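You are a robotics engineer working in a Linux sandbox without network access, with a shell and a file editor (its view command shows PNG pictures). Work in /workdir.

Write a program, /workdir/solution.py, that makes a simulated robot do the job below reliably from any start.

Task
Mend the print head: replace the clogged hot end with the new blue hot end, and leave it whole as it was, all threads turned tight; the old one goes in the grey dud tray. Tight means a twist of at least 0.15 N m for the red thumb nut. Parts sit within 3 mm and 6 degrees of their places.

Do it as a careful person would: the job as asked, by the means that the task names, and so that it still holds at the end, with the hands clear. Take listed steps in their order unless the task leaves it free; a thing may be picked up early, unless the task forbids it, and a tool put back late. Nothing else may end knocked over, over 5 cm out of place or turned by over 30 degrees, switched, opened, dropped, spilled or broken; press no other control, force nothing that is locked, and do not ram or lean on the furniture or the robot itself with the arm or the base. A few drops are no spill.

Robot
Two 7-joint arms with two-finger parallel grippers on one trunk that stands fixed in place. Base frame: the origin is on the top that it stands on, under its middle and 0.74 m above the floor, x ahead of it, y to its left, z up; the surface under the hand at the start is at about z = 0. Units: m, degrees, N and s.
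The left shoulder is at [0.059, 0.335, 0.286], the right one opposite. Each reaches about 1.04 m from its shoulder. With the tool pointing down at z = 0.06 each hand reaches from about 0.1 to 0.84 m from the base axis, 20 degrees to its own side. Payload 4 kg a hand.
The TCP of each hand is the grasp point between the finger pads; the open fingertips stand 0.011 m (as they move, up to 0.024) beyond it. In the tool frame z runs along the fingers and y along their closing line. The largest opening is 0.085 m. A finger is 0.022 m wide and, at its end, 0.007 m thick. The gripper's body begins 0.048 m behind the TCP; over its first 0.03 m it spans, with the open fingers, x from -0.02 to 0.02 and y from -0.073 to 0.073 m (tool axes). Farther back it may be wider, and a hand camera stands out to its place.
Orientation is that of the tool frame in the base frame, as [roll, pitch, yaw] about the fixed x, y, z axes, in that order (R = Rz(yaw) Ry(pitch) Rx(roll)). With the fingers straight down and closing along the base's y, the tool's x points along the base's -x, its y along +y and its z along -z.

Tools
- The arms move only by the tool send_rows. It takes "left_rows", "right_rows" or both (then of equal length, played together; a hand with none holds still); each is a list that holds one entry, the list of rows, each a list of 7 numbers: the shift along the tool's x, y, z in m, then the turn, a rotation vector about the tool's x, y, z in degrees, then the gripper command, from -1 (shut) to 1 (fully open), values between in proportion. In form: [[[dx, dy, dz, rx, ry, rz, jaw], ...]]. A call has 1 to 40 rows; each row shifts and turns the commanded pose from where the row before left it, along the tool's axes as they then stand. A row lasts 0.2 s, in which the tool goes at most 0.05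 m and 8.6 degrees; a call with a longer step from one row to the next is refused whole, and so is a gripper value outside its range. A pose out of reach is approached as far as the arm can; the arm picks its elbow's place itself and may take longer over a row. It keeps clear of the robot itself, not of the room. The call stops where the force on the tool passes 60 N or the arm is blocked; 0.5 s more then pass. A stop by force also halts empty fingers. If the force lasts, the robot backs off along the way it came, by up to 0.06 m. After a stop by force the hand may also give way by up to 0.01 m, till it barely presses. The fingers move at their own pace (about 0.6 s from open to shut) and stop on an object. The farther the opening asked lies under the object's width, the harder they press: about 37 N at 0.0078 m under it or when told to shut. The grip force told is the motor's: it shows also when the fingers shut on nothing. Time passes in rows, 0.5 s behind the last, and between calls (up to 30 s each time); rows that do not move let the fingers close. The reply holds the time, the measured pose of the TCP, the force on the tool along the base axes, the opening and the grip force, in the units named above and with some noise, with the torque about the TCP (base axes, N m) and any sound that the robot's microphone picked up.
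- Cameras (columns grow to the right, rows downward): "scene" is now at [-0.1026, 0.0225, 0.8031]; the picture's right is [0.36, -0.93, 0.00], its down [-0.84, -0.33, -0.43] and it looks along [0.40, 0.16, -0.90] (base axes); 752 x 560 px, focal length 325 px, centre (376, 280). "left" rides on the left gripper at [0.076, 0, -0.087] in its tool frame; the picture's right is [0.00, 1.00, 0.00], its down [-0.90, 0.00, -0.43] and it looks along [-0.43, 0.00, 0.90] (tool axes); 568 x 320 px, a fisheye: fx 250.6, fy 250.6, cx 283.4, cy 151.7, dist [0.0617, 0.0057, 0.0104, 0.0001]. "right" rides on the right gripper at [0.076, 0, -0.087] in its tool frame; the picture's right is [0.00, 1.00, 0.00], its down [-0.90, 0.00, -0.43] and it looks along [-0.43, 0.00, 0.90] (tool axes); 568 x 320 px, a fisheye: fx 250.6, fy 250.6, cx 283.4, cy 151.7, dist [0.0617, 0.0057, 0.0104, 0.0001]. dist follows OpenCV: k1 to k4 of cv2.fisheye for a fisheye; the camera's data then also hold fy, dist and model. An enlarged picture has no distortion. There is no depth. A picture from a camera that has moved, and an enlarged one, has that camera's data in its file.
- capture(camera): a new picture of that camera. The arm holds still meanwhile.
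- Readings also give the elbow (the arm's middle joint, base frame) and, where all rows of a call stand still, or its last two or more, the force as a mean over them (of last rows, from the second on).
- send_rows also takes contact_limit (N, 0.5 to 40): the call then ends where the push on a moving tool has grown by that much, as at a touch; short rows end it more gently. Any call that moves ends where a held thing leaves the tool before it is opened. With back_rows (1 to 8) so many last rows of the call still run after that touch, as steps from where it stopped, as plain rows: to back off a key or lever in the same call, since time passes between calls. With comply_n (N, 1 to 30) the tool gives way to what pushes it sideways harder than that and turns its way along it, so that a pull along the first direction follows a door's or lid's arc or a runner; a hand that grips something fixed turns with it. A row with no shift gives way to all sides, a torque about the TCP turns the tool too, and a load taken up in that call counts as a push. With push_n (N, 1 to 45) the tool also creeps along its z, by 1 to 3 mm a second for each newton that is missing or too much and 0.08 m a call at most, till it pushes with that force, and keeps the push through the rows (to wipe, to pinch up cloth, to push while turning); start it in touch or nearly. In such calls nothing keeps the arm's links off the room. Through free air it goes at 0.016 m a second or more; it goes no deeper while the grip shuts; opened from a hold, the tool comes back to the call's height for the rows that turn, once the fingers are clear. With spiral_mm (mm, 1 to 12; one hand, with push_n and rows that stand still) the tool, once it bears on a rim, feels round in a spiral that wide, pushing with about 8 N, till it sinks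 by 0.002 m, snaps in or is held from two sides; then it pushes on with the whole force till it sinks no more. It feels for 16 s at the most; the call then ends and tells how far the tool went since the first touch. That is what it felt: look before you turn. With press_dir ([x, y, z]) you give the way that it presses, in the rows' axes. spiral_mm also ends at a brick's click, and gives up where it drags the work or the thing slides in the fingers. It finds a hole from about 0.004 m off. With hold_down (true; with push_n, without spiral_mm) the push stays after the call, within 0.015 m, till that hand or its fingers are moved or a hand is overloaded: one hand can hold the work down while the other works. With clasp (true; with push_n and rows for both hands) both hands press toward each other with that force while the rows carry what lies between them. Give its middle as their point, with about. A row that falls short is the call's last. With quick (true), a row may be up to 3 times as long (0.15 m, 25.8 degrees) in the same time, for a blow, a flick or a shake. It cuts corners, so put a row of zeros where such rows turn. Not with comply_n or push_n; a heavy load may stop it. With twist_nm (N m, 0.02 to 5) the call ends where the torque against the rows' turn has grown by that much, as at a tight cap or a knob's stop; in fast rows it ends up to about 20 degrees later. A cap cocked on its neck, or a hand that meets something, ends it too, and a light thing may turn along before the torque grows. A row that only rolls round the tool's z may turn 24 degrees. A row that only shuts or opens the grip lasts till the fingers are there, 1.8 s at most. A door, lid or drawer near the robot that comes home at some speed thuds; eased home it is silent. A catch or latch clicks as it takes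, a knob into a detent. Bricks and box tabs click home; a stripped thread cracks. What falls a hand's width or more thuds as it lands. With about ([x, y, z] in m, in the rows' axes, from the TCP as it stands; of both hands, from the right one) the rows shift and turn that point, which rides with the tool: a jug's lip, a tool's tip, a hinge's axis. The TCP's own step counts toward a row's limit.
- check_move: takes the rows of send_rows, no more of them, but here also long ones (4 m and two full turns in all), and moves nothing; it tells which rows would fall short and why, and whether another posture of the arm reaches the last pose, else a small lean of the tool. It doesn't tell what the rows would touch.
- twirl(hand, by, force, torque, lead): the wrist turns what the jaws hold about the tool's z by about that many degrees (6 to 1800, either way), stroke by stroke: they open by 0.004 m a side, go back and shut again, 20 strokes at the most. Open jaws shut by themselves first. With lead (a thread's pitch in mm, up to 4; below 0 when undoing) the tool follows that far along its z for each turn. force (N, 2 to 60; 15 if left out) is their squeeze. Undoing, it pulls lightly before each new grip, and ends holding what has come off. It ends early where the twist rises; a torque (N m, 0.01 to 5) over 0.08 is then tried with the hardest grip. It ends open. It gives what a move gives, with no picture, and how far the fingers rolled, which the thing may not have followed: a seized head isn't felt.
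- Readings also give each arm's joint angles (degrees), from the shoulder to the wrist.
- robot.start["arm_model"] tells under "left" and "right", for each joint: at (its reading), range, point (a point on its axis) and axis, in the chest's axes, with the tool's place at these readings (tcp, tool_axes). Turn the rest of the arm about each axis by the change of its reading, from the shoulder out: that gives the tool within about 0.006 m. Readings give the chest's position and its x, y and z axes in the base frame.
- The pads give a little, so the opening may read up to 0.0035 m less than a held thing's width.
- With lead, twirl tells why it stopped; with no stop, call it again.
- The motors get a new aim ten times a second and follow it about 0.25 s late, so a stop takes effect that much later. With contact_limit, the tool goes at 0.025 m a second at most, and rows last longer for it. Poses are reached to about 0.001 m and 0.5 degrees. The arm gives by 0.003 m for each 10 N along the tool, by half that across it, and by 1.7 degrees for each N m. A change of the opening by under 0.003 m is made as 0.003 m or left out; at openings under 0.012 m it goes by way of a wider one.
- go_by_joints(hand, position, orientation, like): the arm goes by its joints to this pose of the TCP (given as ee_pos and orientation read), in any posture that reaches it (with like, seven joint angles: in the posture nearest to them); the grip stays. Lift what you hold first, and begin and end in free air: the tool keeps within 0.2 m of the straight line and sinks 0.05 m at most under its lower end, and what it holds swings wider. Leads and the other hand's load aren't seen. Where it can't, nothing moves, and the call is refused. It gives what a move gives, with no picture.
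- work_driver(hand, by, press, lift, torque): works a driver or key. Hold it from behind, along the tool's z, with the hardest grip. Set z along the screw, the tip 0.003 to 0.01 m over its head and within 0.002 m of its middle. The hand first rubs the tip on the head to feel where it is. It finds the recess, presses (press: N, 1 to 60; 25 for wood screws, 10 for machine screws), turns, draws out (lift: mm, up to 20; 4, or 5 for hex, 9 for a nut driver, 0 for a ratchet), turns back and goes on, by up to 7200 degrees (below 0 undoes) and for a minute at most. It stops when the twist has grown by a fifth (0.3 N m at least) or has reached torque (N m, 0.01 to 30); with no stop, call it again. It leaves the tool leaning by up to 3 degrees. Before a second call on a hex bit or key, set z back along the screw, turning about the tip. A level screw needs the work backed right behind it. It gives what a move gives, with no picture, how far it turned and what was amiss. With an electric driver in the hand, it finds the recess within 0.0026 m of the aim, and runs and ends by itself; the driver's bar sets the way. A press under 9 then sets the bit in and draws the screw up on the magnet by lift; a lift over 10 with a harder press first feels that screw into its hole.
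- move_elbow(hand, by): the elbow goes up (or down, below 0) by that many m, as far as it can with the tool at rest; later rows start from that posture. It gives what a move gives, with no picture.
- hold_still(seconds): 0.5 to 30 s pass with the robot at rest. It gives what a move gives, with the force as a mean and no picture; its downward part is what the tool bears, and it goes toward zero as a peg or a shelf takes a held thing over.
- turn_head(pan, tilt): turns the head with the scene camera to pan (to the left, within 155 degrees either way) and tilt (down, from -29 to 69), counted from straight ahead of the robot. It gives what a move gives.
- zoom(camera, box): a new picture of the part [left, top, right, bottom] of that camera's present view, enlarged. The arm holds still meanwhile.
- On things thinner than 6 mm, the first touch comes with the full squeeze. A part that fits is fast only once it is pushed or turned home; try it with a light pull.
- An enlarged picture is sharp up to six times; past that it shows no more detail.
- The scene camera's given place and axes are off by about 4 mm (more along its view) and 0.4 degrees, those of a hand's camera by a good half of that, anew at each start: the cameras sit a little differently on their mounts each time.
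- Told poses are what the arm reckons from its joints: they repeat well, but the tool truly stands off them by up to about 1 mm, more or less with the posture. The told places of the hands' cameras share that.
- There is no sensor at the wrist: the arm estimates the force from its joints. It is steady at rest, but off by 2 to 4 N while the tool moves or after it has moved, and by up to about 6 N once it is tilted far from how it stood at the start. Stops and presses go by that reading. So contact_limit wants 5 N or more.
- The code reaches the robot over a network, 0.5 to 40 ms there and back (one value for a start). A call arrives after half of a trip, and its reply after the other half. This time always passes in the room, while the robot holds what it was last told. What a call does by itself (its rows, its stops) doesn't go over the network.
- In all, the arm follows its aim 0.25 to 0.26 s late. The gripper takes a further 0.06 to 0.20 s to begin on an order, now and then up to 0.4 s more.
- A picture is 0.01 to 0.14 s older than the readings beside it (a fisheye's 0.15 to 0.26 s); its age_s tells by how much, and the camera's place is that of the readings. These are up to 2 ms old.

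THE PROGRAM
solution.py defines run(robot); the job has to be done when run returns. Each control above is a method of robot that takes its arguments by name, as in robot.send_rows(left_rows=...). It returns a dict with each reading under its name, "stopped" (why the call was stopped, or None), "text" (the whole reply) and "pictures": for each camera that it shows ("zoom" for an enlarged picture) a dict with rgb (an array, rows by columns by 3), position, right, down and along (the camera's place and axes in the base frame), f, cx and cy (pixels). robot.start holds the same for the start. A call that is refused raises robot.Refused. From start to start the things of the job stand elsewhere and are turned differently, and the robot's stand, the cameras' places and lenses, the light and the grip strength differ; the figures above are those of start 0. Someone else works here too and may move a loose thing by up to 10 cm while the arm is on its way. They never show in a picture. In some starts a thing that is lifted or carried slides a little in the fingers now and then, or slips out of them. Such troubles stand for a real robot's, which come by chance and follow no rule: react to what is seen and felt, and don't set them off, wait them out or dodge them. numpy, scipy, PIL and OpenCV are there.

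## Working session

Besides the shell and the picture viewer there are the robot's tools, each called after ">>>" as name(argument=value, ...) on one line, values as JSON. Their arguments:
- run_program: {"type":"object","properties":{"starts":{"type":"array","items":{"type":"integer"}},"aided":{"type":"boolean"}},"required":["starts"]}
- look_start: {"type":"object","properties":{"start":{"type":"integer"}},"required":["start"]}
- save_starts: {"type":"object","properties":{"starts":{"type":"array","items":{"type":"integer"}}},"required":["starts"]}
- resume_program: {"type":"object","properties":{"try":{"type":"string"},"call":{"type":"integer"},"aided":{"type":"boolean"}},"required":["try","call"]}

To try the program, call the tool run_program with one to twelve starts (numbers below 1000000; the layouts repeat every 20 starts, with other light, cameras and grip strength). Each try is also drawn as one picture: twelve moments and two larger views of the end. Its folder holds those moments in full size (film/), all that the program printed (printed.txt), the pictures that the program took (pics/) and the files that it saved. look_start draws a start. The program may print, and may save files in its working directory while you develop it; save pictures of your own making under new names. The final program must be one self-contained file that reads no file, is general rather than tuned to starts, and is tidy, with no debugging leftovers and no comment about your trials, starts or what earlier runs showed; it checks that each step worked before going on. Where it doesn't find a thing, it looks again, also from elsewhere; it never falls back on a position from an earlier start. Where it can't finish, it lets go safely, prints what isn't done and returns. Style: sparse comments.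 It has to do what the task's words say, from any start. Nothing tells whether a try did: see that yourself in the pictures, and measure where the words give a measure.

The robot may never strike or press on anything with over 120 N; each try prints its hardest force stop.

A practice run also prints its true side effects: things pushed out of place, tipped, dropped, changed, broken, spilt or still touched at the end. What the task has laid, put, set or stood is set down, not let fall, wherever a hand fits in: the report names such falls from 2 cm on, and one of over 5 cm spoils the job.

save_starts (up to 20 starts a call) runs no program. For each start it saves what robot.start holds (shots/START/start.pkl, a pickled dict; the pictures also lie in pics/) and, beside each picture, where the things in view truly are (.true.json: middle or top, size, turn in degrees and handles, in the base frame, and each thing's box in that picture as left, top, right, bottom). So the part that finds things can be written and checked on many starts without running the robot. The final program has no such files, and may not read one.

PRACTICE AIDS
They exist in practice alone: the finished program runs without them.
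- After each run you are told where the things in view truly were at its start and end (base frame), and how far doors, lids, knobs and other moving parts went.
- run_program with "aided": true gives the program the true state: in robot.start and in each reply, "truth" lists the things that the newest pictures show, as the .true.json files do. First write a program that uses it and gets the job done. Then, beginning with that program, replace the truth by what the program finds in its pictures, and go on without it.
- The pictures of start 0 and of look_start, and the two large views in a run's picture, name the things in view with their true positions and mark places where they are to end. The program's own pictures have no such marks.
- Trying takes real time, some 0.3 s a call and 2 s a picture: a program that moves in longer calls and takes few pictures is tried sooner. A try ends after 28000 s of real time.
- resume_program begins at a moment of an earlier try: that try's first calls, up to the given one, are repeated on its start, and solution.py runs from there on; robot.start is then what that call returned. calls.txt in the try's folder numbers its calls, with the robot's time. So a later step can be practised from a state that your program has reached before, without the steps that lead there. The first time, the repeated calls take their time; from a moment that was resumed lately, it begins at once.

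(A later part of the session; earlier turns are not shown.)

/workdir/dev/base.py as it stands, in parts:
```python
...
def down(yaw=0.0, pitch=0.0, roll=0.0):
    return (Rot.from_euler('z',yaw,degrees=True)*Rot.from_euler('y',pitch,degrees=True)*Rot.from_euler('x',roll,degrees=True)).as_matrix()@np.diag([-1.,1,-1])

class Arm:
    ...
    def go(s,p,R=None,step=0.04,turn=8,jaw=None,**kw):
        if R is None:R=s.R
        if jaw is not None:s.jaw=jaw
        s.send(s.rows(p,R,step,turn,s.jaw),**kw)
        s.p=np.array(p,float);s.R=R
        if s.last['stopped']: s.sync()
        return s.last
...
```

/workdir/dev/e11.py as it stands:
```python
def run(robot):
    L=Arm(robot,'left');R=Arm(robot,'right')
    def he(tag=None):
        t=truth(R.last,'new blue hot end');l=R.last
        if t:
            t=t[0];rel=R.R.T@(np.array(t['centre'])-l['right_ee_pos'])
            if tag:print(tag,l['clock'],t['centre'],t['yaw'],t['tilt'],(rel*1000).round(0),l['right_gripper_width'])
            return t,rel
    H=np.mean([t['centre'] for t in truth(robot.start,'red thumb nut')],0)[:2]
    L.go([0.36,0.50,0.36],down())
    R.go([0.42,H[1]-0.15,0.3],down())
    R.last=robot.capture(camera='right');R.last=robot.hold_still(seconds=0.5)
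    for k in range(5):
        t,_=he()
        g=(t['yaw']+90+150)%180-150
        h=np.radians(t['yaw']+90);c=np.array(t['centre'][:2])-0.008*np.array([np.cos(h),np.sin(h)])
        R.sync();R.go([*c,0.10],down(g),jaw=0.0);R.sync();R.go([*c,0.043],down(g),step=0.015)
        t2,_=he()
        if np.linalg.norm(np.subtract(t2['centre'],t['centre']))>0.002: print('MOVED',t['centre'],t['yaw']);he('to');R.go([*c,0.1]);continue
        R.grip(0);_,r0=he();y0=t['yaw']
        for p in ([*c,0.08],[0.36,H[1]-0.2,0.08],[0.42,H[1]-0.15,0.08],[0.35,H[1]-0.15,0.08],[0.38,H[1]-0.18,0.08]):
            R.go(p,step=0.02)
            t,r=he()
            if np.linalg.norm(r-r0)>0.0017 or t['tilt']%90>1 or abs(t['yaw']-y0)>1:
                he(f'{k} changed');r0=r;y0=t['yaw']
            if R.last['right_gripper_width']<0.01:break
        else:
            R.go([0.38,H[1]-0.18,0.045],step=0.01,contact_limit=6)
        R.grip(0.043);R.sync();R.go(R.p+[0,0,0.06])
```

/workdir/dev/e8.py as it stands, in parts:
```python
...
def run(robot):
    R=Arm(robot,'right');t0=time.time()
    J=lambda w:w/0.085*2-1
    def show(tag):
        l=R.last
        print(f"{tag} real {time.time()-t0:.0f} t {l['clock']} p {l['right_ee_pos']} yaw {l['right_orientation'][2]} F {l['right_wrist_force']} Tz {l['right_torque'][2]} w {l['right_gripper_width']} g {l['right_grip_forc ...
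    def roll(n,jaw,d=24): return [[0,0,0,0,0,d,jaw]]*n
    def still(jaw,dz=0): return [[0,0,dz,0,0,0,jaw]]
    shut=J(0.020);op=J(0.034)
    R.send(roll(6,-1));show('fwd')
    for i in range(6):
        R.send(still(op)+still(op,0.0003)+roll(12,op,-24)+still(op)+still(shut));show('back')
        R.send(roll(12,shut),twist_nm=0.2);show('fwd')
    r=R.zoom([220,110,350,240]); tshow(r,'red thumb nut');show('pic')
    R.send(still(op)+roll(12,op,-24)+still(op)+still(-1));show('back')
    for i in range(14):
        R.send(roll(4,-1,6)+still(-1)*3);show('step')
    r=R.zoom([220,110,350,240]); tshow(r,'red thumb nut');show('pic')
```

View /tmp/m.png

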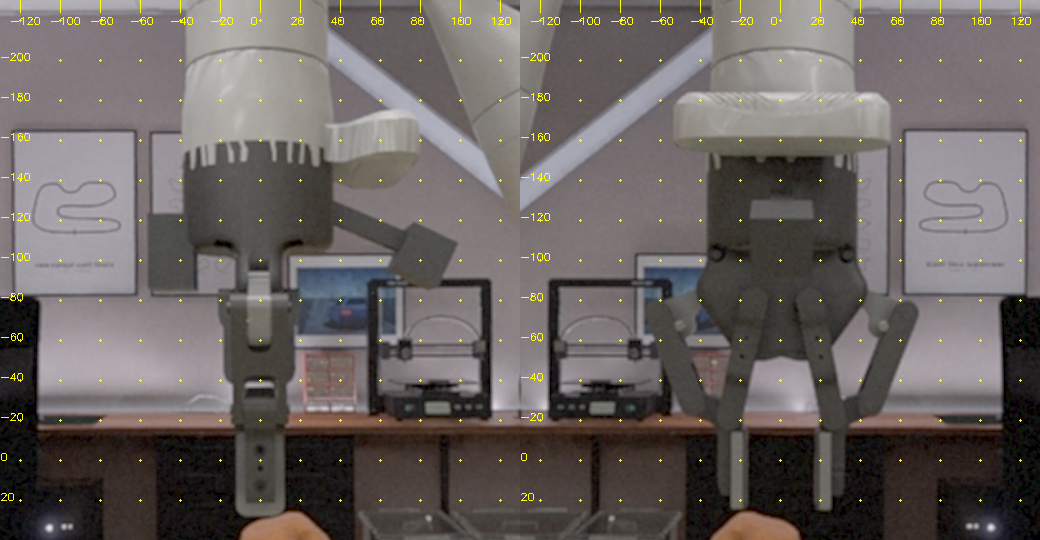

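>>> run_program(starts=[11,31,1,4,10,12,14,18], aided=true)

```text
start 11: the program ran to its end; ended at 67 s after 50 calls; force stops 0; side effects: none; picture: runs/013_start11/film.png
truly, at the start (base frame, m): new blue hot end middle [0.391, -0.229, 0.021], turned 124.0 degrees; orange fan shroud middle [0.269, -0.02, 0.054], turned -90.0 degrees; red thumb nut middle [0.28, 0.02, 0.065], turned -90.0 degrees; red thumb nut middle [0.28, -0.06, 0.065], turned -90.0 degrees; clogged hot end middle [0.276, -0.02, 0.041], turned -90.0 degrees; dud tray top [0.335, 0.155, 0.014], turned -90.0 degrees; print head carriage middle [0.296, -0.02, 0.044], turned -90.0 degrees; grey dud tray middle [0.335, 0.155, 0.023], turned -90.0 degrees; print head leaflet middle [0.563, 0.007, 0.133], turned -88.0 degrees; print head board middle [0.3, -0.02, 0.015], turned -90.0 degrees
truly, at the end (base frame, m): new blue hot end middle [0.375, -0.205, 0.021], turned -48.0 degrees; orange fan shroud middle [0.269, -0.02, 0.054], turned -90.0 degrees; red thumb nut middle [0.28, 0.02, 0.065], turned -90.0 degrees; red thumb nut middle [0.28, -0.06, 0.065], turned -90.0 degrees; clogged hot end middle [0.276, -0.02, 0.041], turned -90.0 degrees; dud tray top [0.335, 0.155, 0.014], turned -90.0 degrees; print head carriage middle [0.296, -0.02, 0.044], turned -90.0 degrees; print head board middle [0.3, -0.02, 0.015], turned -90.0 degrees; print head leaflet middle [0.563, 0.007, 0.133], turned -88.0 degrees; grey dud tray middle [0.335, 0.155, 0.023], turned -90.0 degrees
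2 changed 41.8 [0.381, -0.2, 0.034] 124.0 33 [-1.  0. 47.] 0.0223
stopped row 1 (right hand): the held thing left the tool; the comma
2 changed 42.4 [0.377, -0.179, 0.021] 134.0 90 [ 13. -20.  60.] 0.0
3 changed 49.0 [0.377, -0.179, 0.058] 118.0 90 [-8. -0. 23.] 0.022
3 changed 50.1 [0.355, -0.225, 0.058] 81.0 90 [-7. -0. 23.] 0.022
3 changed 51.4 [0.415, -0.175, 0.058] -177.0 90 [-7. -0. 23.] 0.022
3 changed 52.8 [0.345, -0.176, 0.059] 15.0 90 [-7.  0. 22.] 0.022
3 changed 53.9 [0.375, -0.205, 0.058] 125.0 90 [-7.  0. 23.] 0.022
stopped row 2 (right hand): the held thing left the tool; the comma
4 changed 64.7 [0.375, -0.205, 0.021] -48.0 90 [ 8.  1. 59.] 0.0

start 31: the program ran to its end; ended at 74 s after 58 calls; force stops 0; side effects: ph new is still touched; picture: runs/013_start31/film.png
truly, at the start (base frame, m): new blue hot end middle [0.391, -0.229, 0.021], turned 124.0 degrees; orange fan shroud middle [0.269, -0.02, 0.054], turned -90.0 degrees; red thumb nut middle [0.28, 0.02, 0.065], turned -90.0 degrees; red thumb nut middle [0.28, -0.06, 0.065], turned -90.0 degrees; clogged hot end middle [0.276, -0.02, 0.041], turned -90.0 degrees; dud tray top [0.335, 0.155, 0.014], turned -90.0 degrees; grey dud tray middle [0.335, 0.155, 0.023], turned -90.0 degrees; print head leaflet middle [0.563, 0.007, 0.133], turned -88.0 degrees; print head carriage middle [0.296, -0.02, 0.044], turned -90.0 degrees; print head board middle [0.3, -0.02, 0.015], turned -90.0 degrees
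truly, at the end (base frame, m): new blue hot end middle [0.382, -0.185, 0.082], turned 47.0 degrees; orange fan shroud middle [0.269, -0.02, 0.054], turned -90.0 degrees; red thumb nut middle [0.28, 0.02, 0.065], turned -90.0 degrees; red thumb nut middle [0.28, -0.06, 0.065], turned -90.0 degrees; clogged hot end middle [0.276, -0.02, 0.041], turned -90.0 degrees; dud tray top [0.335, 0.155, 0.014], turned -90.0 degrees; print head carriage middle [0.296, -0.02, 0.044], turned -90.0 degrees; print head board middle [0.3, -0.02, 0.015], turned -90.0 degrees; print head leaflet middle [0.563, 0.007, 0.133], turned -88.0 degrees; grey dud tray middle [0.335, 0.155, 0.023], turned -90.0 degrees
stopped row 3 (right hand): the held thing left the tool; the comma
2 changed 43.0 [0.354, -0.18, 0.021] -41.0 90 [-10. -32.  59.] 0.0
3 changed 49.7 [0.355, -0.181, 0.058] -19.0 92 [ 8.  1. 22.] 0.0219
3 changed 50.6 [0.367, -0.215, 0.058] -6.0 92 [ 8.  1. 21.] 0.0219
3 changed 51.9 [0.427, -0.164, 0.058] -9.0 92 [ 8.  1. 22.] 0.0219
3 changed 53.2 [0.356, -0.165, 0.058] -7.0 92 [ 7.  0. 22.] 0.0219
3 changed 54.3 [0.386, -0.194, 0.058] -7.0 92 [ 8.  0. 22.] 0.0219
4 changed 65.6 [0.39, -0.192, 0.048] -123.0 90 [ 8.  5. 32.] 0.026
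4 changed 66.5 [0.356, -0.212, 0.048] -121.0 90 [ 9.  4. 33.] 0.026
4 changed 67.8 [0.416, -0.161, 0.048] -126.0 90 [ 9.  5. 32.] 0.026
4 changed 69.1 [0.346, -0.161, 0.048] -121.0 90 [ 9.  5. 33.] 0.026
stopped row 4 (right hand): the force on the tool changed by as muc

start 1: the program ran to its end; ended at 68 s after 54 calls; force stops 0; side effects: none; picture: runs/013_start1/film.png
truly, at the start (base frame, m): new blue hot end middle [0.423, -0.137, 0.021], turned -21.0 degrees; orange fan shroud middle [0.319, -0.02, 0.054], turned -90.0 degrees; red thumb nut middle [0.33, 0.02, 0.065], turned -90.0 degrees; red thumb nut middle [0.33, -0.06, 0.065], turned -90.0 degrees; clogged hot end middle [0.326, -0.02, 0.041], turned -90.0 degrees; dud tray top [0.385, 0.155, 0.014], turned -90.0 degrees; print head leaflet middle [0.614, -0.023, 0.133], turned -93.0 degrees; grey dud tray middle [0.385, 0.155, 0.023], turned -90.0 degrees; print head carriage middle [0.346, -0.02, 0.044], turned -90.0 degrees; print head board middle [0.35, -0.02, 0.015], turned -90.0 degrees
truly, at the end (base frame, m): new blue hot end middle [0.384, -0.193, 0.021], turned -23.0 degrees; orange fan shroud middle [0.319, -0.02, 0.054], turned -90.0 degrees; red thumb nut middle [0.33, 0.02, 0.065], turned -90.0 degrees; red thumb nut middle [0.33, -0.06, 0.065], turned -90.0 degrees; clogged hot end middle [0.326, -0.02, 0.041], turned -90.0 degrees; dud tray top [0.385, 0.155, 0.014], turned -90.0 degrees; print head carriage middle [0.346, -0.02, 0.044], turned -90.0 degrees; print head board middle [0.35, -0.02, 0.015], turned -90.0 degrees; print head leaflet middle [0.614, -0.023, 0.133], turned -93.0 degrees; grey dud tray middle [0.385, 0.155, 0.023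], turned -90.0 degrees; orange club t-shirt middle [0.315, -0.634, 0.033], its own corners (two of the hem, then the upper outer ends) [[0.249, -0.637, 0.002], [0.305, -0.639, 0.001], [0.343, -0.733, 0.001], [0.257, -0.556, 0.006]], the middle of its top edge [0.397, -0.64, 0.002], 20% lying open
0 changed 13.4 [0.423, -0.136, 0.057] -21.0 3 [ 8. -0. 24.] 0.022
0 changed 14.9 [0.363, -0.212, 0.057] -21.0 3 [ 8. -0. 24.] 0.022
0 changed 16.2 [0.423, -0.162, 0.056] -21.0 3 [ 8. -0. 24.] 0.022
0 changed 17.6 [0.353, -0.163, 0.057] -21.0 3 [ 8.  0. 24.] 0.022
0 changed 18.7 [0.383, -0.193, 0.056] -21.0 3 [ 8. -0. 24.] 0.022
stopped row 2 (right hand): the held thing left the tool; the comma
1 changed 27.4 [0.374, -0.213, 0.021] -23.0 0 [-13.  -0.  59.] 0.0

start 4: the program ran to its end; ended at 67 s after 54 calls; force stops 0; side effects: none; picture: runs/013_start4/film.png
truly, at the start (base frame, m): new blue hot end middle [0.356, -0.149, 0.021], turned 151.0 degrees; orange fan shroud middle [0.319, -0.02, 0.054], turned -90.0 degrees; red thumb nut middle [0.33, 0.02, 0.065], turned -90.0 degrees; red thumb nut middle [0.33, -0.06, 0.065], turned -90.0 degrees; clogged hot end middle [0.326, -0.02, 0.041], turned -90.0 degrees; dud tray top [0.385, 0.155, 0.014], turned -90.0 degrees; grey dud tray middle [0.385, 0.155, 0.023], turned -90.0 degrees; print head leaflet middle [0.606, -0.04, 0.133], turned -91.0 degrees; print head carriage middle [0.346, -0.02, 0.044], turned -90.0 degrees; print head board middle [0.35, -0.02, 0.015], turned -90.0 degrees
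truly, at the end (base frame, m): new blue hot end middle [0.376, -0.208, 0.021], turned 155.0 degrees; orange fan shroud middle [0.319, -0.02, 0.054], turned -90.0 degrees; red thumb nut middle [0.33, 0.02, 0.065], turned -90.0 degrees; red thumb nut middle [0.33, -0.06, 0.065], turned -90.0 degrees; clogged hot end middle [0.326, -0.02, 0.041], turned -90.0 degrees; dud tray top [0.385, 0.155, 0.014], turned -90.0 degrees; print head carriage middle [0.346, -0.02, 0.044], turned -90.0 degrees; print head board middle [0.35, -0.02, 0.015], turned -90.0 degrees; print head leaflet middle [0.606, -0.04, 0.133], turned -91.0 degrees; grey dud tray middle [0.385, 0.155, 0.023], turned -90.0 degrees; orange club t-shirt middle [0.315, -0.634, 0.033], its own corners (two of the hem, then the upper outer ends) [[0.249, -0.637, 0.002], [0.305, -0.639, 0.001], [0.343, -0.733, 0.001], [0.257, -0.556, 0.006]], the middle of its top edge [0.397, -0.64, 0.002], 20% lying open
stopped row 2 (right hand): the held thing left the tool; the comma
0 changed 12.4 [0.361, -0.135, 0.021] 156.0 0 [ 7. -1. 59.] 0.0
stopped row 3 (right hand): the held thing left the tool; the comma

start 10: the program ran to its end; ended at 66 s after 54 calls; force stops 0; side effects: none; picture: runs/013_start10/film.png
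truly, at the start (base frame, m): new blue hot end middle [0.406, -0.14, 0.021], turned 99.0 degrees; orange fan shroud middle [0.319, -0.02, 0.054], turned -90.0 degrees; red thumb nut middle [0.33, 0.02, 0.065], turned -90.0 degrees; red thumb nut middle [0.33, -0.06, 0.065], turned -90.0 degrees; clogged hot end middle [0.326, -0.02, 0.041], turned -90.0 degrees; dud tray top [0.385, 0.155, 0.014], turned -90.0 degrees; grey dud tray middle [0.385, 0.155, 0.023], turned -90.0 degrees; print head leaflet middle [0.613, -0.024, 0.133], turned -93.0 degrees; print head carriage middle [0.346, -0.02, 0.044], turned -90.0 degrees; print head board middle [0.35, -0.02, 0.015], turned -90.0 degrees
truly, at the end (base frame, m): new blue hot end middle [0.372, -0.201, 0.021], turned 100.0 degrees; orange fan shroud middle [0.319, -0.02, 0.054], turned -90.0 degrees; red thumb nut middle [0.33, 0.02, 0.065], turned -90.0 degrees; red thumb nut middle [0.33, -0.06, 0.065], turned -90.0 degrees; clogged hot end middle [0.326, -0.02, 0.041], turned -90.0 degrees; dud tray top [0.385, 0.155, 0.014], turned -90.0 degrees; print head carriage middle [0.346, -0.02, 0.044], turned -90.0 degrees; print head board middle [0.35, -0.02, 0.015], turned -90.0 degrees; print head leaflet middle [0.613, -0.024, 0.133], turned -93.0 degrees; grey dud tray middle [0.385, 0.155, 0.023], turned -90.0 degrees; orange club t-shirt middle [0.315, -0.634, 0.033], its own corners (two of the hem, then the upper outer ends) [[0.249, -0.637, 0.002], [0.305, -0.639, 0.001], [0.343, -0.733, 0.001], [0.257, -0.556, 0.006]], the middle of its top edge [0.397, -0.64, 0.002], 20% lying open
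stopped row 4 (right hand): the held thing left the tool; the comma
1 changed 27.9 [0.37, -0.173, 0.021] 100.0 0 [-19.  -5.  59.] 0.0
stopped row 4 (right hand): the held thing left the tool; the comma
2 changed 36.9 [0.382, -0.195, 0.021] 100.0 0 [ 41. -19.  59.] 0.0

start 12: the program ran to its end; ended at 72 s after 59 calls; force stops 0; side effects: none; picture: runs/013_start12/film.png
truly, at the start (base frame, m): new blue hot end middle [0.339, -0.177, 0.021], turned -34.0 degrees; orange fan shroud middle [0.269, 0.03, 0.054], turned -90.0 degrees; red thumb nut middle [0.28, 0.07, 0.065], turned -90.0 degrees; red thumb nut middle [0.28, -0.01, 0.065], turned -90.0 degrees; clogged hot end middle [0.276, 0.03, 0.041], turned -90.0 degrees; dud tray top [0.335, 0.205, 0.014], turned -90.0 degrees; grey dud tray middle [0.335, 0.205, 0.023], turned -90.0 degrees; print head leaflet middle [0.565, 0.03, 0.133], turned -90.0 degrees; print head carriage middle [0.296, 0.03, 0.044], turned -90.0 degrees; print head board middle [0.3, 0.03, 0.015], turned -90.0 degrees
truly, at the end (base frame, m): new blue hot end middle [0.384, -0.143, 0.021], turned -33.0 degrees; orange fan shroud middle [0.269, 0.03, 0.054], turned -90.0 degrees; red thumb nut middle [0.28, 0.07, 0.065], turned -90.0 degrees; red thumb nut middle [0.28, -0.01, 0.065], turned -90.0 degrees; clogged hot end middle [0.276, 0.03, 0.041], turned -90.0 degrees; dud tray top [0.335, 0.205, 0.014], turned -90.0 degrees; print head carriage middle [0.296, 0.03, 0.044], turned -90.0 degrees; print head board middle [0.3, 0.03, 0.015], turned -90.0 degrees; print head leaflet middle [0.565, 0.03, 0.133], turned -90.0 degrees; grey dud tray middle [0.335, 0.205, 0.023], turned -90.0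 degrees

start 14: the program ran to its end; ended at 73 s after 59 calls; force stops 0; side effects: none; picture: runs/013_start14/film.png
truly, at the start (base frame, m): new blue hot end middle [0.308, -0.183, 0.021], turned 66.0 degrees; orange fan shroud middle [0.269, -0.02, 0.054], turned -90.0 degrees; red thumb nut middle [0.28, 0.02, 0.065], turned -90.0 degrees; red thumb nut middle [0.28, -0.06, 0.065], turned -90.0 degrees; clogged hot end middle [0.276, -0.02, 0.041], turned -90.0 degrees; dud tray top [0.335, 0.155, 0.014], turned -90.0 degrees; print head leaflet middle [0.567, -0.052, 0.133], turned -91.0 degrees; print head carriage middle [0.296, -0.02, 0.044], turned -90.0 degrees; print head board middle [0.3, -0.02, 0.015], turned -90.0 degrees; grey dud tray middle [0.335, 0.155, 0.023], turned -90.0 degrees
truly, at the end (base frame, m): new blue hot end middle [0.373, -0.197, 0.021], turned 67.0 degrees; orange fan shroud middle [0.269, -0.02, 0.054], turned -90.0 degrees; red thumb nut middle [0.28, 0.02, 0.065], turned -90.0 degrees; red thumb nut middle [0.28, -0.06, 0.065], turned -90.0 degrees; clogged hot end middle [0.276, -0.02, 0.041], turned -90.0 degrees; dud tray top [0.335, 0.155, 0.014], turned -90.0 degrees; print head carriage middle [0.296, -0.02, 0.044], turned -90.0 degrees; print head board middle [0.3, -0.02, 0.015], turned -90.0 degrees; print head leaflet middle [0.567, -0.052, 0.133], turned -91.0 degrees; grey dud tray middle [0.335, 0.155, 0.023], turned -90.0 degrees
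0 changed 16.5 [0.343, -0.167, 0.06] 66.0 0 [ 8.  0. 20.] 0.0221

start 18: the program ran to its end; ended at 70 s after 59 calls; force stops 0; side effects: none; picture: runs/013_start18/film.png
truly, at the start (base frame, m): new blue hot end middle [0.324, -0.163, 0.021], turned 71.0 degrees; orange fan shroud middle [0.269, 0.03, 0.054], turned -90.0 degrees; red thumb nut middle [0.28, 0.07, 0.065], turned -90.0 degrees; red thumb nut middle [0.28, -0.01, 0.065], turned -90.0 degrees; clogged hot end middle [0.276, 0.03, 0.041], turned -90.0 degrees; dud tray top [0.335, 0.205, 0.014], turned -90.0 degrees; print head leaflet middle [0.563, 0.014, 0.133], turned -87.0 degrees; grey dud tray middle [0.335, 0.205, 0.023], turned -90.0 degrees; print head carriage middle [0.296, 0.03, 0.044], turned -90.0 degrees; print head board middle [0.3, 0.03, 0.015], turned -90.0 degrees
truly, at the end (base frame, m): new blue hot end middle [0.372, -0.148, 0.021], turned 69.0 degrees; orange fan shroud middle [0.269, 0.03, 0.054], turned -90.0 degrees; red thumb nut middle [0.28, 0.07, 0.065], turned -90.0 degrees; red thumb nut middle [0.28, -0.01, 0.065], turned -90.0 degrees; clogged hot end middle [0.276, 0.03, 0.041], turned -90.0 degrees; dud tray top [0.335, 0.205, 0.014], turned -90.0 degrees; print head carriage middle [0.296, 0.03, 0.044], turned -90.0 degrees; print head board middle [0.3, 0.03, 0.015], turned -90.0 degrees; print head leaflet middle [0.563, 0.014, 0.133], turned -87.0 degrees; grey dud tray middle [0.335, 0.205, 0.023], turned -90.0 degrees
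```

```bash
cd /workdir
python3 - <<'E'
s=open('dev/e11.py').read()
s=s.replace("-0.008*np","-0.021*np").replace("R.go([*c,0.043],down(g),step=0.015)","R.go([*c,0.0355],down(g),step=0.015)").replace("R.go([0.38,H[1]-0.18,0.045]","R.go([0.38,H[1]-0.18,0.037]")
s=s.replace("""        g=(t['yaw']+90+150)%180-150""","""        if t['tilt']>80: print('rolled');break
        g=(t['yaw']+90+150)%180-150""").replace("r0=r;y0","r0=r;t0=t['tilt'];y0").replace("y0=t['yaw']\n        for","y0=t['yaw'];t0=0\n        for").replace("t['tilt']%90>1","abs(t['tilt']-t0)>1").replace("range(5)","range(6)")
open('dev/e12.py','w').write(s)
E
cat dev/base.py dev/e12.py > solution.py
```

```text
(no output)
```

>>> run_program(starts=[11,1,4,10], aided=true)

```text
start 11: the program ran to its end; ended at 90 s after 68 calls; force stops 0; side effects: none; picture: runs/014_start11/film.png
truly, at the start (base frame, m): new blue hot end middle [0.391, -0.229, 0.021], turned 124.0 degrees; orange fan shroud middle [0.269, -0.02, 0.054], turned -90.0 degrees; red thumb nut middle [0.28, 0.02, 0.065], turned -90.0 degrees; red thumb nut middle [0.28, -0.06, 0.065], turned -90.0 degrees; clogged hot end middle [0.276, -0.02, 0.041], turned -90.0 degrees; dud tray top [0.335, 0.155, 0.014], turned -90.0 degrees; print head carriage middle [0.296, -0.02, 0.044], turned -90.0 degrees; grey dud tray middle [0.335, 0.155, 0.023], turned -90.0 degrees; print head leaflet middle [0.563, 0.007, 0.133], turned -88.0 degrees; print head board middle [0.3, -0.02, 0.015], turned -90.0 degrees
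truly, at the end (base frame, m): new blue hot end middle [0.363, -0.212, 0.021], turned 125.0 degrees; orange fan shroud middle [0.269, -0.02, 0.054], turned -90.0 degrees; red thumb nut middle [0.28, 0.02, 0.065], turned -90.0 degrees; red thumb nut middle [0.28, -0.06, 0.065], turned -90.0 degrees; clogged hot end middle [0.276, -0.02, 0.041], turned -90.0 degrees; dud tray top [0.335, 0.155, 0.014], turned -90.0 degrees; print head carriage middle [0.296, -0.02, 0.044], turned -90.0 degrees; print head board middle [0.3, -0.02, 0.015], turned -90.0 degrees; print head leaflet middle [0.563, 0.007, 0.133], turned -88.0 degrees; grey dud tray middle [0.335, 0.155, 0.023], turned -90.0 degrees
stopped row 4 (right hand): the held thing left the tool; the comma
2 changed 46.7 [0.37, -0.182, 0.021] 125.0 0 [ 8. 21. 59.] 0.0

start 1: the program ran to its end; ended at 92 s after 70 calls; force stops 0; side effects: none; picture: runs/014_start1/film.png
truly, at the start (base frame, m): new blue hot end middle [0.423, -0.137, 0.021], turned -21.0 degrees; orange fan shroud middle [0.319, -0.02, 0.054], turned -90.0 degrees; red thumb nut middle [0.33, 0.02, 0.065], turned -90.0 degrees; red thumb nut middle [0.33, -0.06, 0.065], turned -90.0 degrees; clogged hot end middle [0.326, -0.02, 0.041], turned -90.0 degrees; dud tray top [0.385, 0.155, 0.014], turned -90.0 degrees; print head leaflet middle [0.614, -0.023, 0.133], turned -93.0 degrees; grey dud tray middle [0.385, 0.155, 0.023], turned -90.0 degrees; print head carriage middle [0.346, -0.02, 0.044], turned -90.0 degrees; print head board middle [0.35, -0.02, 0.015], turned -90.0 degrees
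truly, at the end (base frame, m): new blue hot end middle [0.387, -0.181, 0.021], turned -21.0 degrees; orange fan shroud middle [0.319, -0.02, 0.054], turned -90.0 degrees; red thumb nut middle [0.33, 0.02, 0.065], turned -90.0 degrees; red thumb nut middle [0.33, -0.06, 0.065], turned -90.0 degrees; clogged hot end middle [0.326, -0.02, 0.041], turned -90.0 degrees; dud tray top [0.385, 0.155, 0.014], turned -90.0 degrees; print head carriage middle [0.346, -0.02, 0.044], turned -90.0 degrees; print head board middle [0.35, -0.02, 0.015], turned -90.0 degrees; print head leaflet middle [0.614, -0.023, 0.133], turned -93.0 degrees; grey dud tray middle [0.385, 0.155, 0.023], turned -90.0 degrees; orange club t-shirt middle [0.315, -0.634, 0.033], its own corners (two of the hem, then the upper outer ends) [[0.249, -0.637, 0.002], [0.305, -0.639, 0.001], [0.343, -0.733, 0.001], [0.257, -0.556, 0.006]], the middle of its top edge [0.397, -0.64, 0.002], 20% lying open
5 changed 86.7 [0.358, -0.15, 0.064] -21.0 4 [22.  0. 16.] 0.022
stopped row 5 (right hand): the force on the tool changed by as muc

start 4: the program ran to its end; ended at 15 s after 11 calls; force stops 0; side effects: none; picture: runs/014_start4/film.png
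truly, at the start (base frame, m): new blue hot end middle [0.356, -0.149, 0.021], turned 151.0 degrees; orange fan shroud middle [0.319, -0.02, 0.054], turned -90.0 degrees; red thumb nut middle [0.33, 0.02, 0.065], turned -90.0 degrees; red thumb nut middle [0.33, -0.06, 0.065], turned -90.0 degrees; clogged hot end middle [0.326, -0.02, 0.041], turned -90.0 degrees; dud tray top [0.385, 0.155, 0.014], turned -90.0 degrees; grey dud tray middle [0.385, 0.155, 0.023], turned -90.0 degrees; print head leaflet middle [0.606, -0.04, 0.133], turned -91.0 degrees; print head carriage middle [0.346, -0.02, 0.044], turned -90.0 degrees; print head board middle [0.35, -0.02, 0.015], turned -90.0 degrees
truly, at the end (base frame, m): new blue hot end middle [0.349, -0.119, 0.021], turned -25.0 degrees; orange fan shroud middle [0.319, -0.02, 0.054], turned -90.0 degrees; red thumb nut middle [0.33, 0.02, 0.065], turned -90.0 degrees; red thumb nut middle [0.33, -0.06, 0.065], turned -90.0 degrees; clogged hot end middle [0.326, -0.02, 0.041], turned -90.0 degrees; dud tray top [0.385, 0.155, 0.014], turned -90.0 degrees; print head carriage middle [0.346, -0.02, 0.044], turned -90.0 degrees; print head board middle [0.35, -0.02, 0.015], turned -90.0 degrees; print head leaflet middle [0.606, -0.04, 0.133], turned -91.0 degrees; grey dud tray middle [0.385, 0.155, 0.023], turned -90.0 degrees
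0 changed 12.5 [0.367, -0.131, 0.025] 153.0 16 [-1.  1. 56.] 0.0224
stopped row 1 (right hand): the held thing left the tool; the comma
0 changed 13.0 [0.349, -0.119, 0.021] -25.0 90 [  9. -23.  60.] 0.0
rolled

start 10: the program ran to its end; ended at 70 s after 55 calls; force stops 0; side effects: none; picture: runs/014_start10/film.png
truly, at the start (base frame, m): new blue hot end middle [0.406, -0.14, 0.021], turned 99.0 degrees; orange fan shroud middle [0.319, -0.02, 0.054], turned -90.0 degrees; red thumb nut middle [0.33, 0.02, 0.065], turned -90.0 degrees; red thumb nut middle [0.33, -0.06, 0.065], turned -90.0 degrees; clogged hot end middle [0.326, -0.02, 0.041], turned -90.0 degrees; dud tray top [0.385, 0.155, 0.014], turned -90.0 degrees; grey dud tray middle [0.385, 0.155, 0.023], turned -90.0 degrees; print head leaflet middle [0.613, -0.024, 0.133], turned -93.0 degrees; print head carriage middle [0.346, -0.02, 0.044], turned -90.0 degrees; print head board middle [0.35, -0.02, 0.015], turned -90.0 degrees
truly, at the end (base frame, m): new blue hot end middle [0.36, -0.202, 0.021], turned 95.0 degrees; orange fan shroud middle [0.319, -0.02, 0.054], turned -90.0 degrees; red thumb nut middle [0.33, 0.02, 0.065], turned -90.0 degrees; red thumb nut middle [0.33, -0.06, 0.065], turned -90.0 degrees; clogged hot end middle [0.326, -0.02, 0.041], turned -90.0 degrees; dud tray top [0.385, 0.155, 0.014], turned -90.0 degrees; print head carriage middle [0.346, -0.02, 0.044], turned -90.0 degrees; print head board middle [0.35, -0.02, 0.015], turned -90.0 degrees; print head leaflet middle [0.613, -0.024, 0.133], turned -93.0 degrees; grey dud tray middle [0.385, 0.155, 0.023], turned -90.0 degrees; orange club t-shirt middle [0.315, -0.634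, 0.033], its own corners (two of the hem, then the upper outer ends) [[0.249, -0.637, 0.002], [0.305, -0.639, 0.001], [0.343, -0.733, 0.001], [0.257, -0.556, 0.006]], the middle of its top edge [0.397, -0.64, 0.002], 20% lying open
MOVED [0.406, -0.14, 0.021] 99.0
to 8.6 [0.315, -0.136, 0.021] 96.0 0 [110.  18.  14.] 0.0423
stopped row 4 (right hand): the held thing left the tool; the comma
1 changed 18.1 [0.398, -0.174, 0.021] 97.0 0 [22. -2. 59.] 0.0
2 changed 24.9 [0.399, -0.174, 0.022] 95.0 2 [20.  1. 59.] 0.018
stopped row 1 (right hand): the held thing left the tool; the comma
2 changed 25.4 [0.4, -0.174, 0.021] 95.0 0 [16.  2. 59.] 0.0
```

```bash
cd /workdir; ls; ls dev runs; cat dev/base.py
```

```text
dev
dump.py
pics
runs
shots
solution.py
start0
dev:
base.py
e1.py
e10.py
e11.py
e12.py
e2.py
e3.py
e4.py
e5.py
e6.py
e7.py
e8.py
e9.py
mont.py
tri.py

runs:
002_start0
003_start0
004_start0
005_start0
006_start0
007_start0
008_start0
009_start0
010_start0
011_start11
011_start16
011_start3
011_start5
011_start7
011_start8
012_start11
012_start16
012_start3
012_start5
012_start7
012_start8
013_start1
013_start10
013_start11
013_start12
013_start14
013_start18
013_start31
013_start4
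014_start1
014_start10
014_start11
014_start4
import numpy as np, cv2, pickle
from scipy.spatial.transform import Rotation as Rot
np.set_printoptions(precision=4,suppress=True,linewidth=200)

def down(yaw=0.0, pitch=0.0, roll=0.0):
    return (Rot.from_euler('z',yaw,degrees=True)*Rot.from_euler('y',pitch,degrees=True)*Rot.from_euler('x',roll,degrees=True)).as_matrix()@np.diag([-1.,1,-1])

class Arm:
    def __init__(s, robot, side):
        s.r=robot; s.side=side; s.last=robot.start; s.jaw=1.0
        s.sync()
    def sync(s):
        s.p=np.array(s.last[s.side+'_ee_pos']); s.R=Rot.from_euler('xyz',s.last[s.side+'_orientation'],degrees=True).as_matrix()
    def rows(s,p,R,step,turn,jaw):
        p=np.array(p,float)
        rv=Rot.from_matrix(s.R.T@R).as_rotvec(degrees=True)
        n=int(max(1,np.ceil(np.linalg.norm(p-s.p)/step),np.ceil(np.linalg.norm(rv)/turn)))
        out=[];Rc=s.R.copy();dR=Rot.from_rotvec(rv/n,degrees=True).as_matrix()
        for i in range(n):
            out.append([*(Rc.T@(p-s.p)/n),*(rv/n),jaw]); Rc=Rc@dR
        return [[float(v) for v in r] for r in out]
    def send(s,rows,**kw):
        for i in range(0,len(rows),40):
            s.last=s.r.send_rows(**{s.side+'_rows':[rows[i:i+40]]},**kw)
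            if s.last['stopped']: print('stopped',s.last['stopped'][11:70]); break
        return s.last
    def go(s,p,R=None,step=0.04,turn=8,jaw=None,**kw):
        if R is None:R=s.R
        if jaw is not None:s.jaw=jaw
        s.send(s.rows(p,R,step,turn,s.jaw),**kw)
        s.p=np.array(p,float);s.R=R
        if s.last['stopped']: s.sync()
        return s.last
    def fine(s,p,R=None,**kw):
        if R is None:R=s.R
        s.go(p,R,**kw)
        for i in range(2):
            s.sync()
            if np.linalg.norm(s.p-p)<0.0003 and np.linalg.norm(Rot.from_matrix(s.R.T@R).as_rotvec(degrees=True))<0.2: break
            s.go(p,R)
        s.p=np.array(p,float);s.R=R
    def zoom(s,box):
        s.last=s.r.hold_still(seconds=0.5)
        return s.r.zoom(camera=s.side,box=box)
    def grip(s,w):
        s.jaw=float(np.clip(w/0.085*2-1,-1,1))
        return s.send([[0,0,0,0,0,0,s.jaw]])
    def show(s,tag=''):
        l=s.last;k=s.side
        print(tag,'t',l['clock'],'p',l[k+'_ee_pos'],'o',l[k+'_orientation'],'F',l[k+'_wrist_force'],'T',l[k+'_torque'],'w',l[k+'_gripper_width'],'g',l[k+'_grip_force'],'j',l[k+'_joint angles'])
def truth(rep,name):
    t=rep['truth']
    if isinstance(t,dict): t=t.get('things',t)
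    return [x for x in t if x['name']==name]
def extra(rep):
    skip=('clock','left_','right_','chest','head pan')
    return ' | '.join(l for l in rep['text'].split('\n') if not l.startswith(skip))
def tshow(rep,*names):
    for n in names:
        for t in truth(rep,n): print('   T',n,t['centre'],t['yaw'],t['tilt'],t['foot_top_z'])
```

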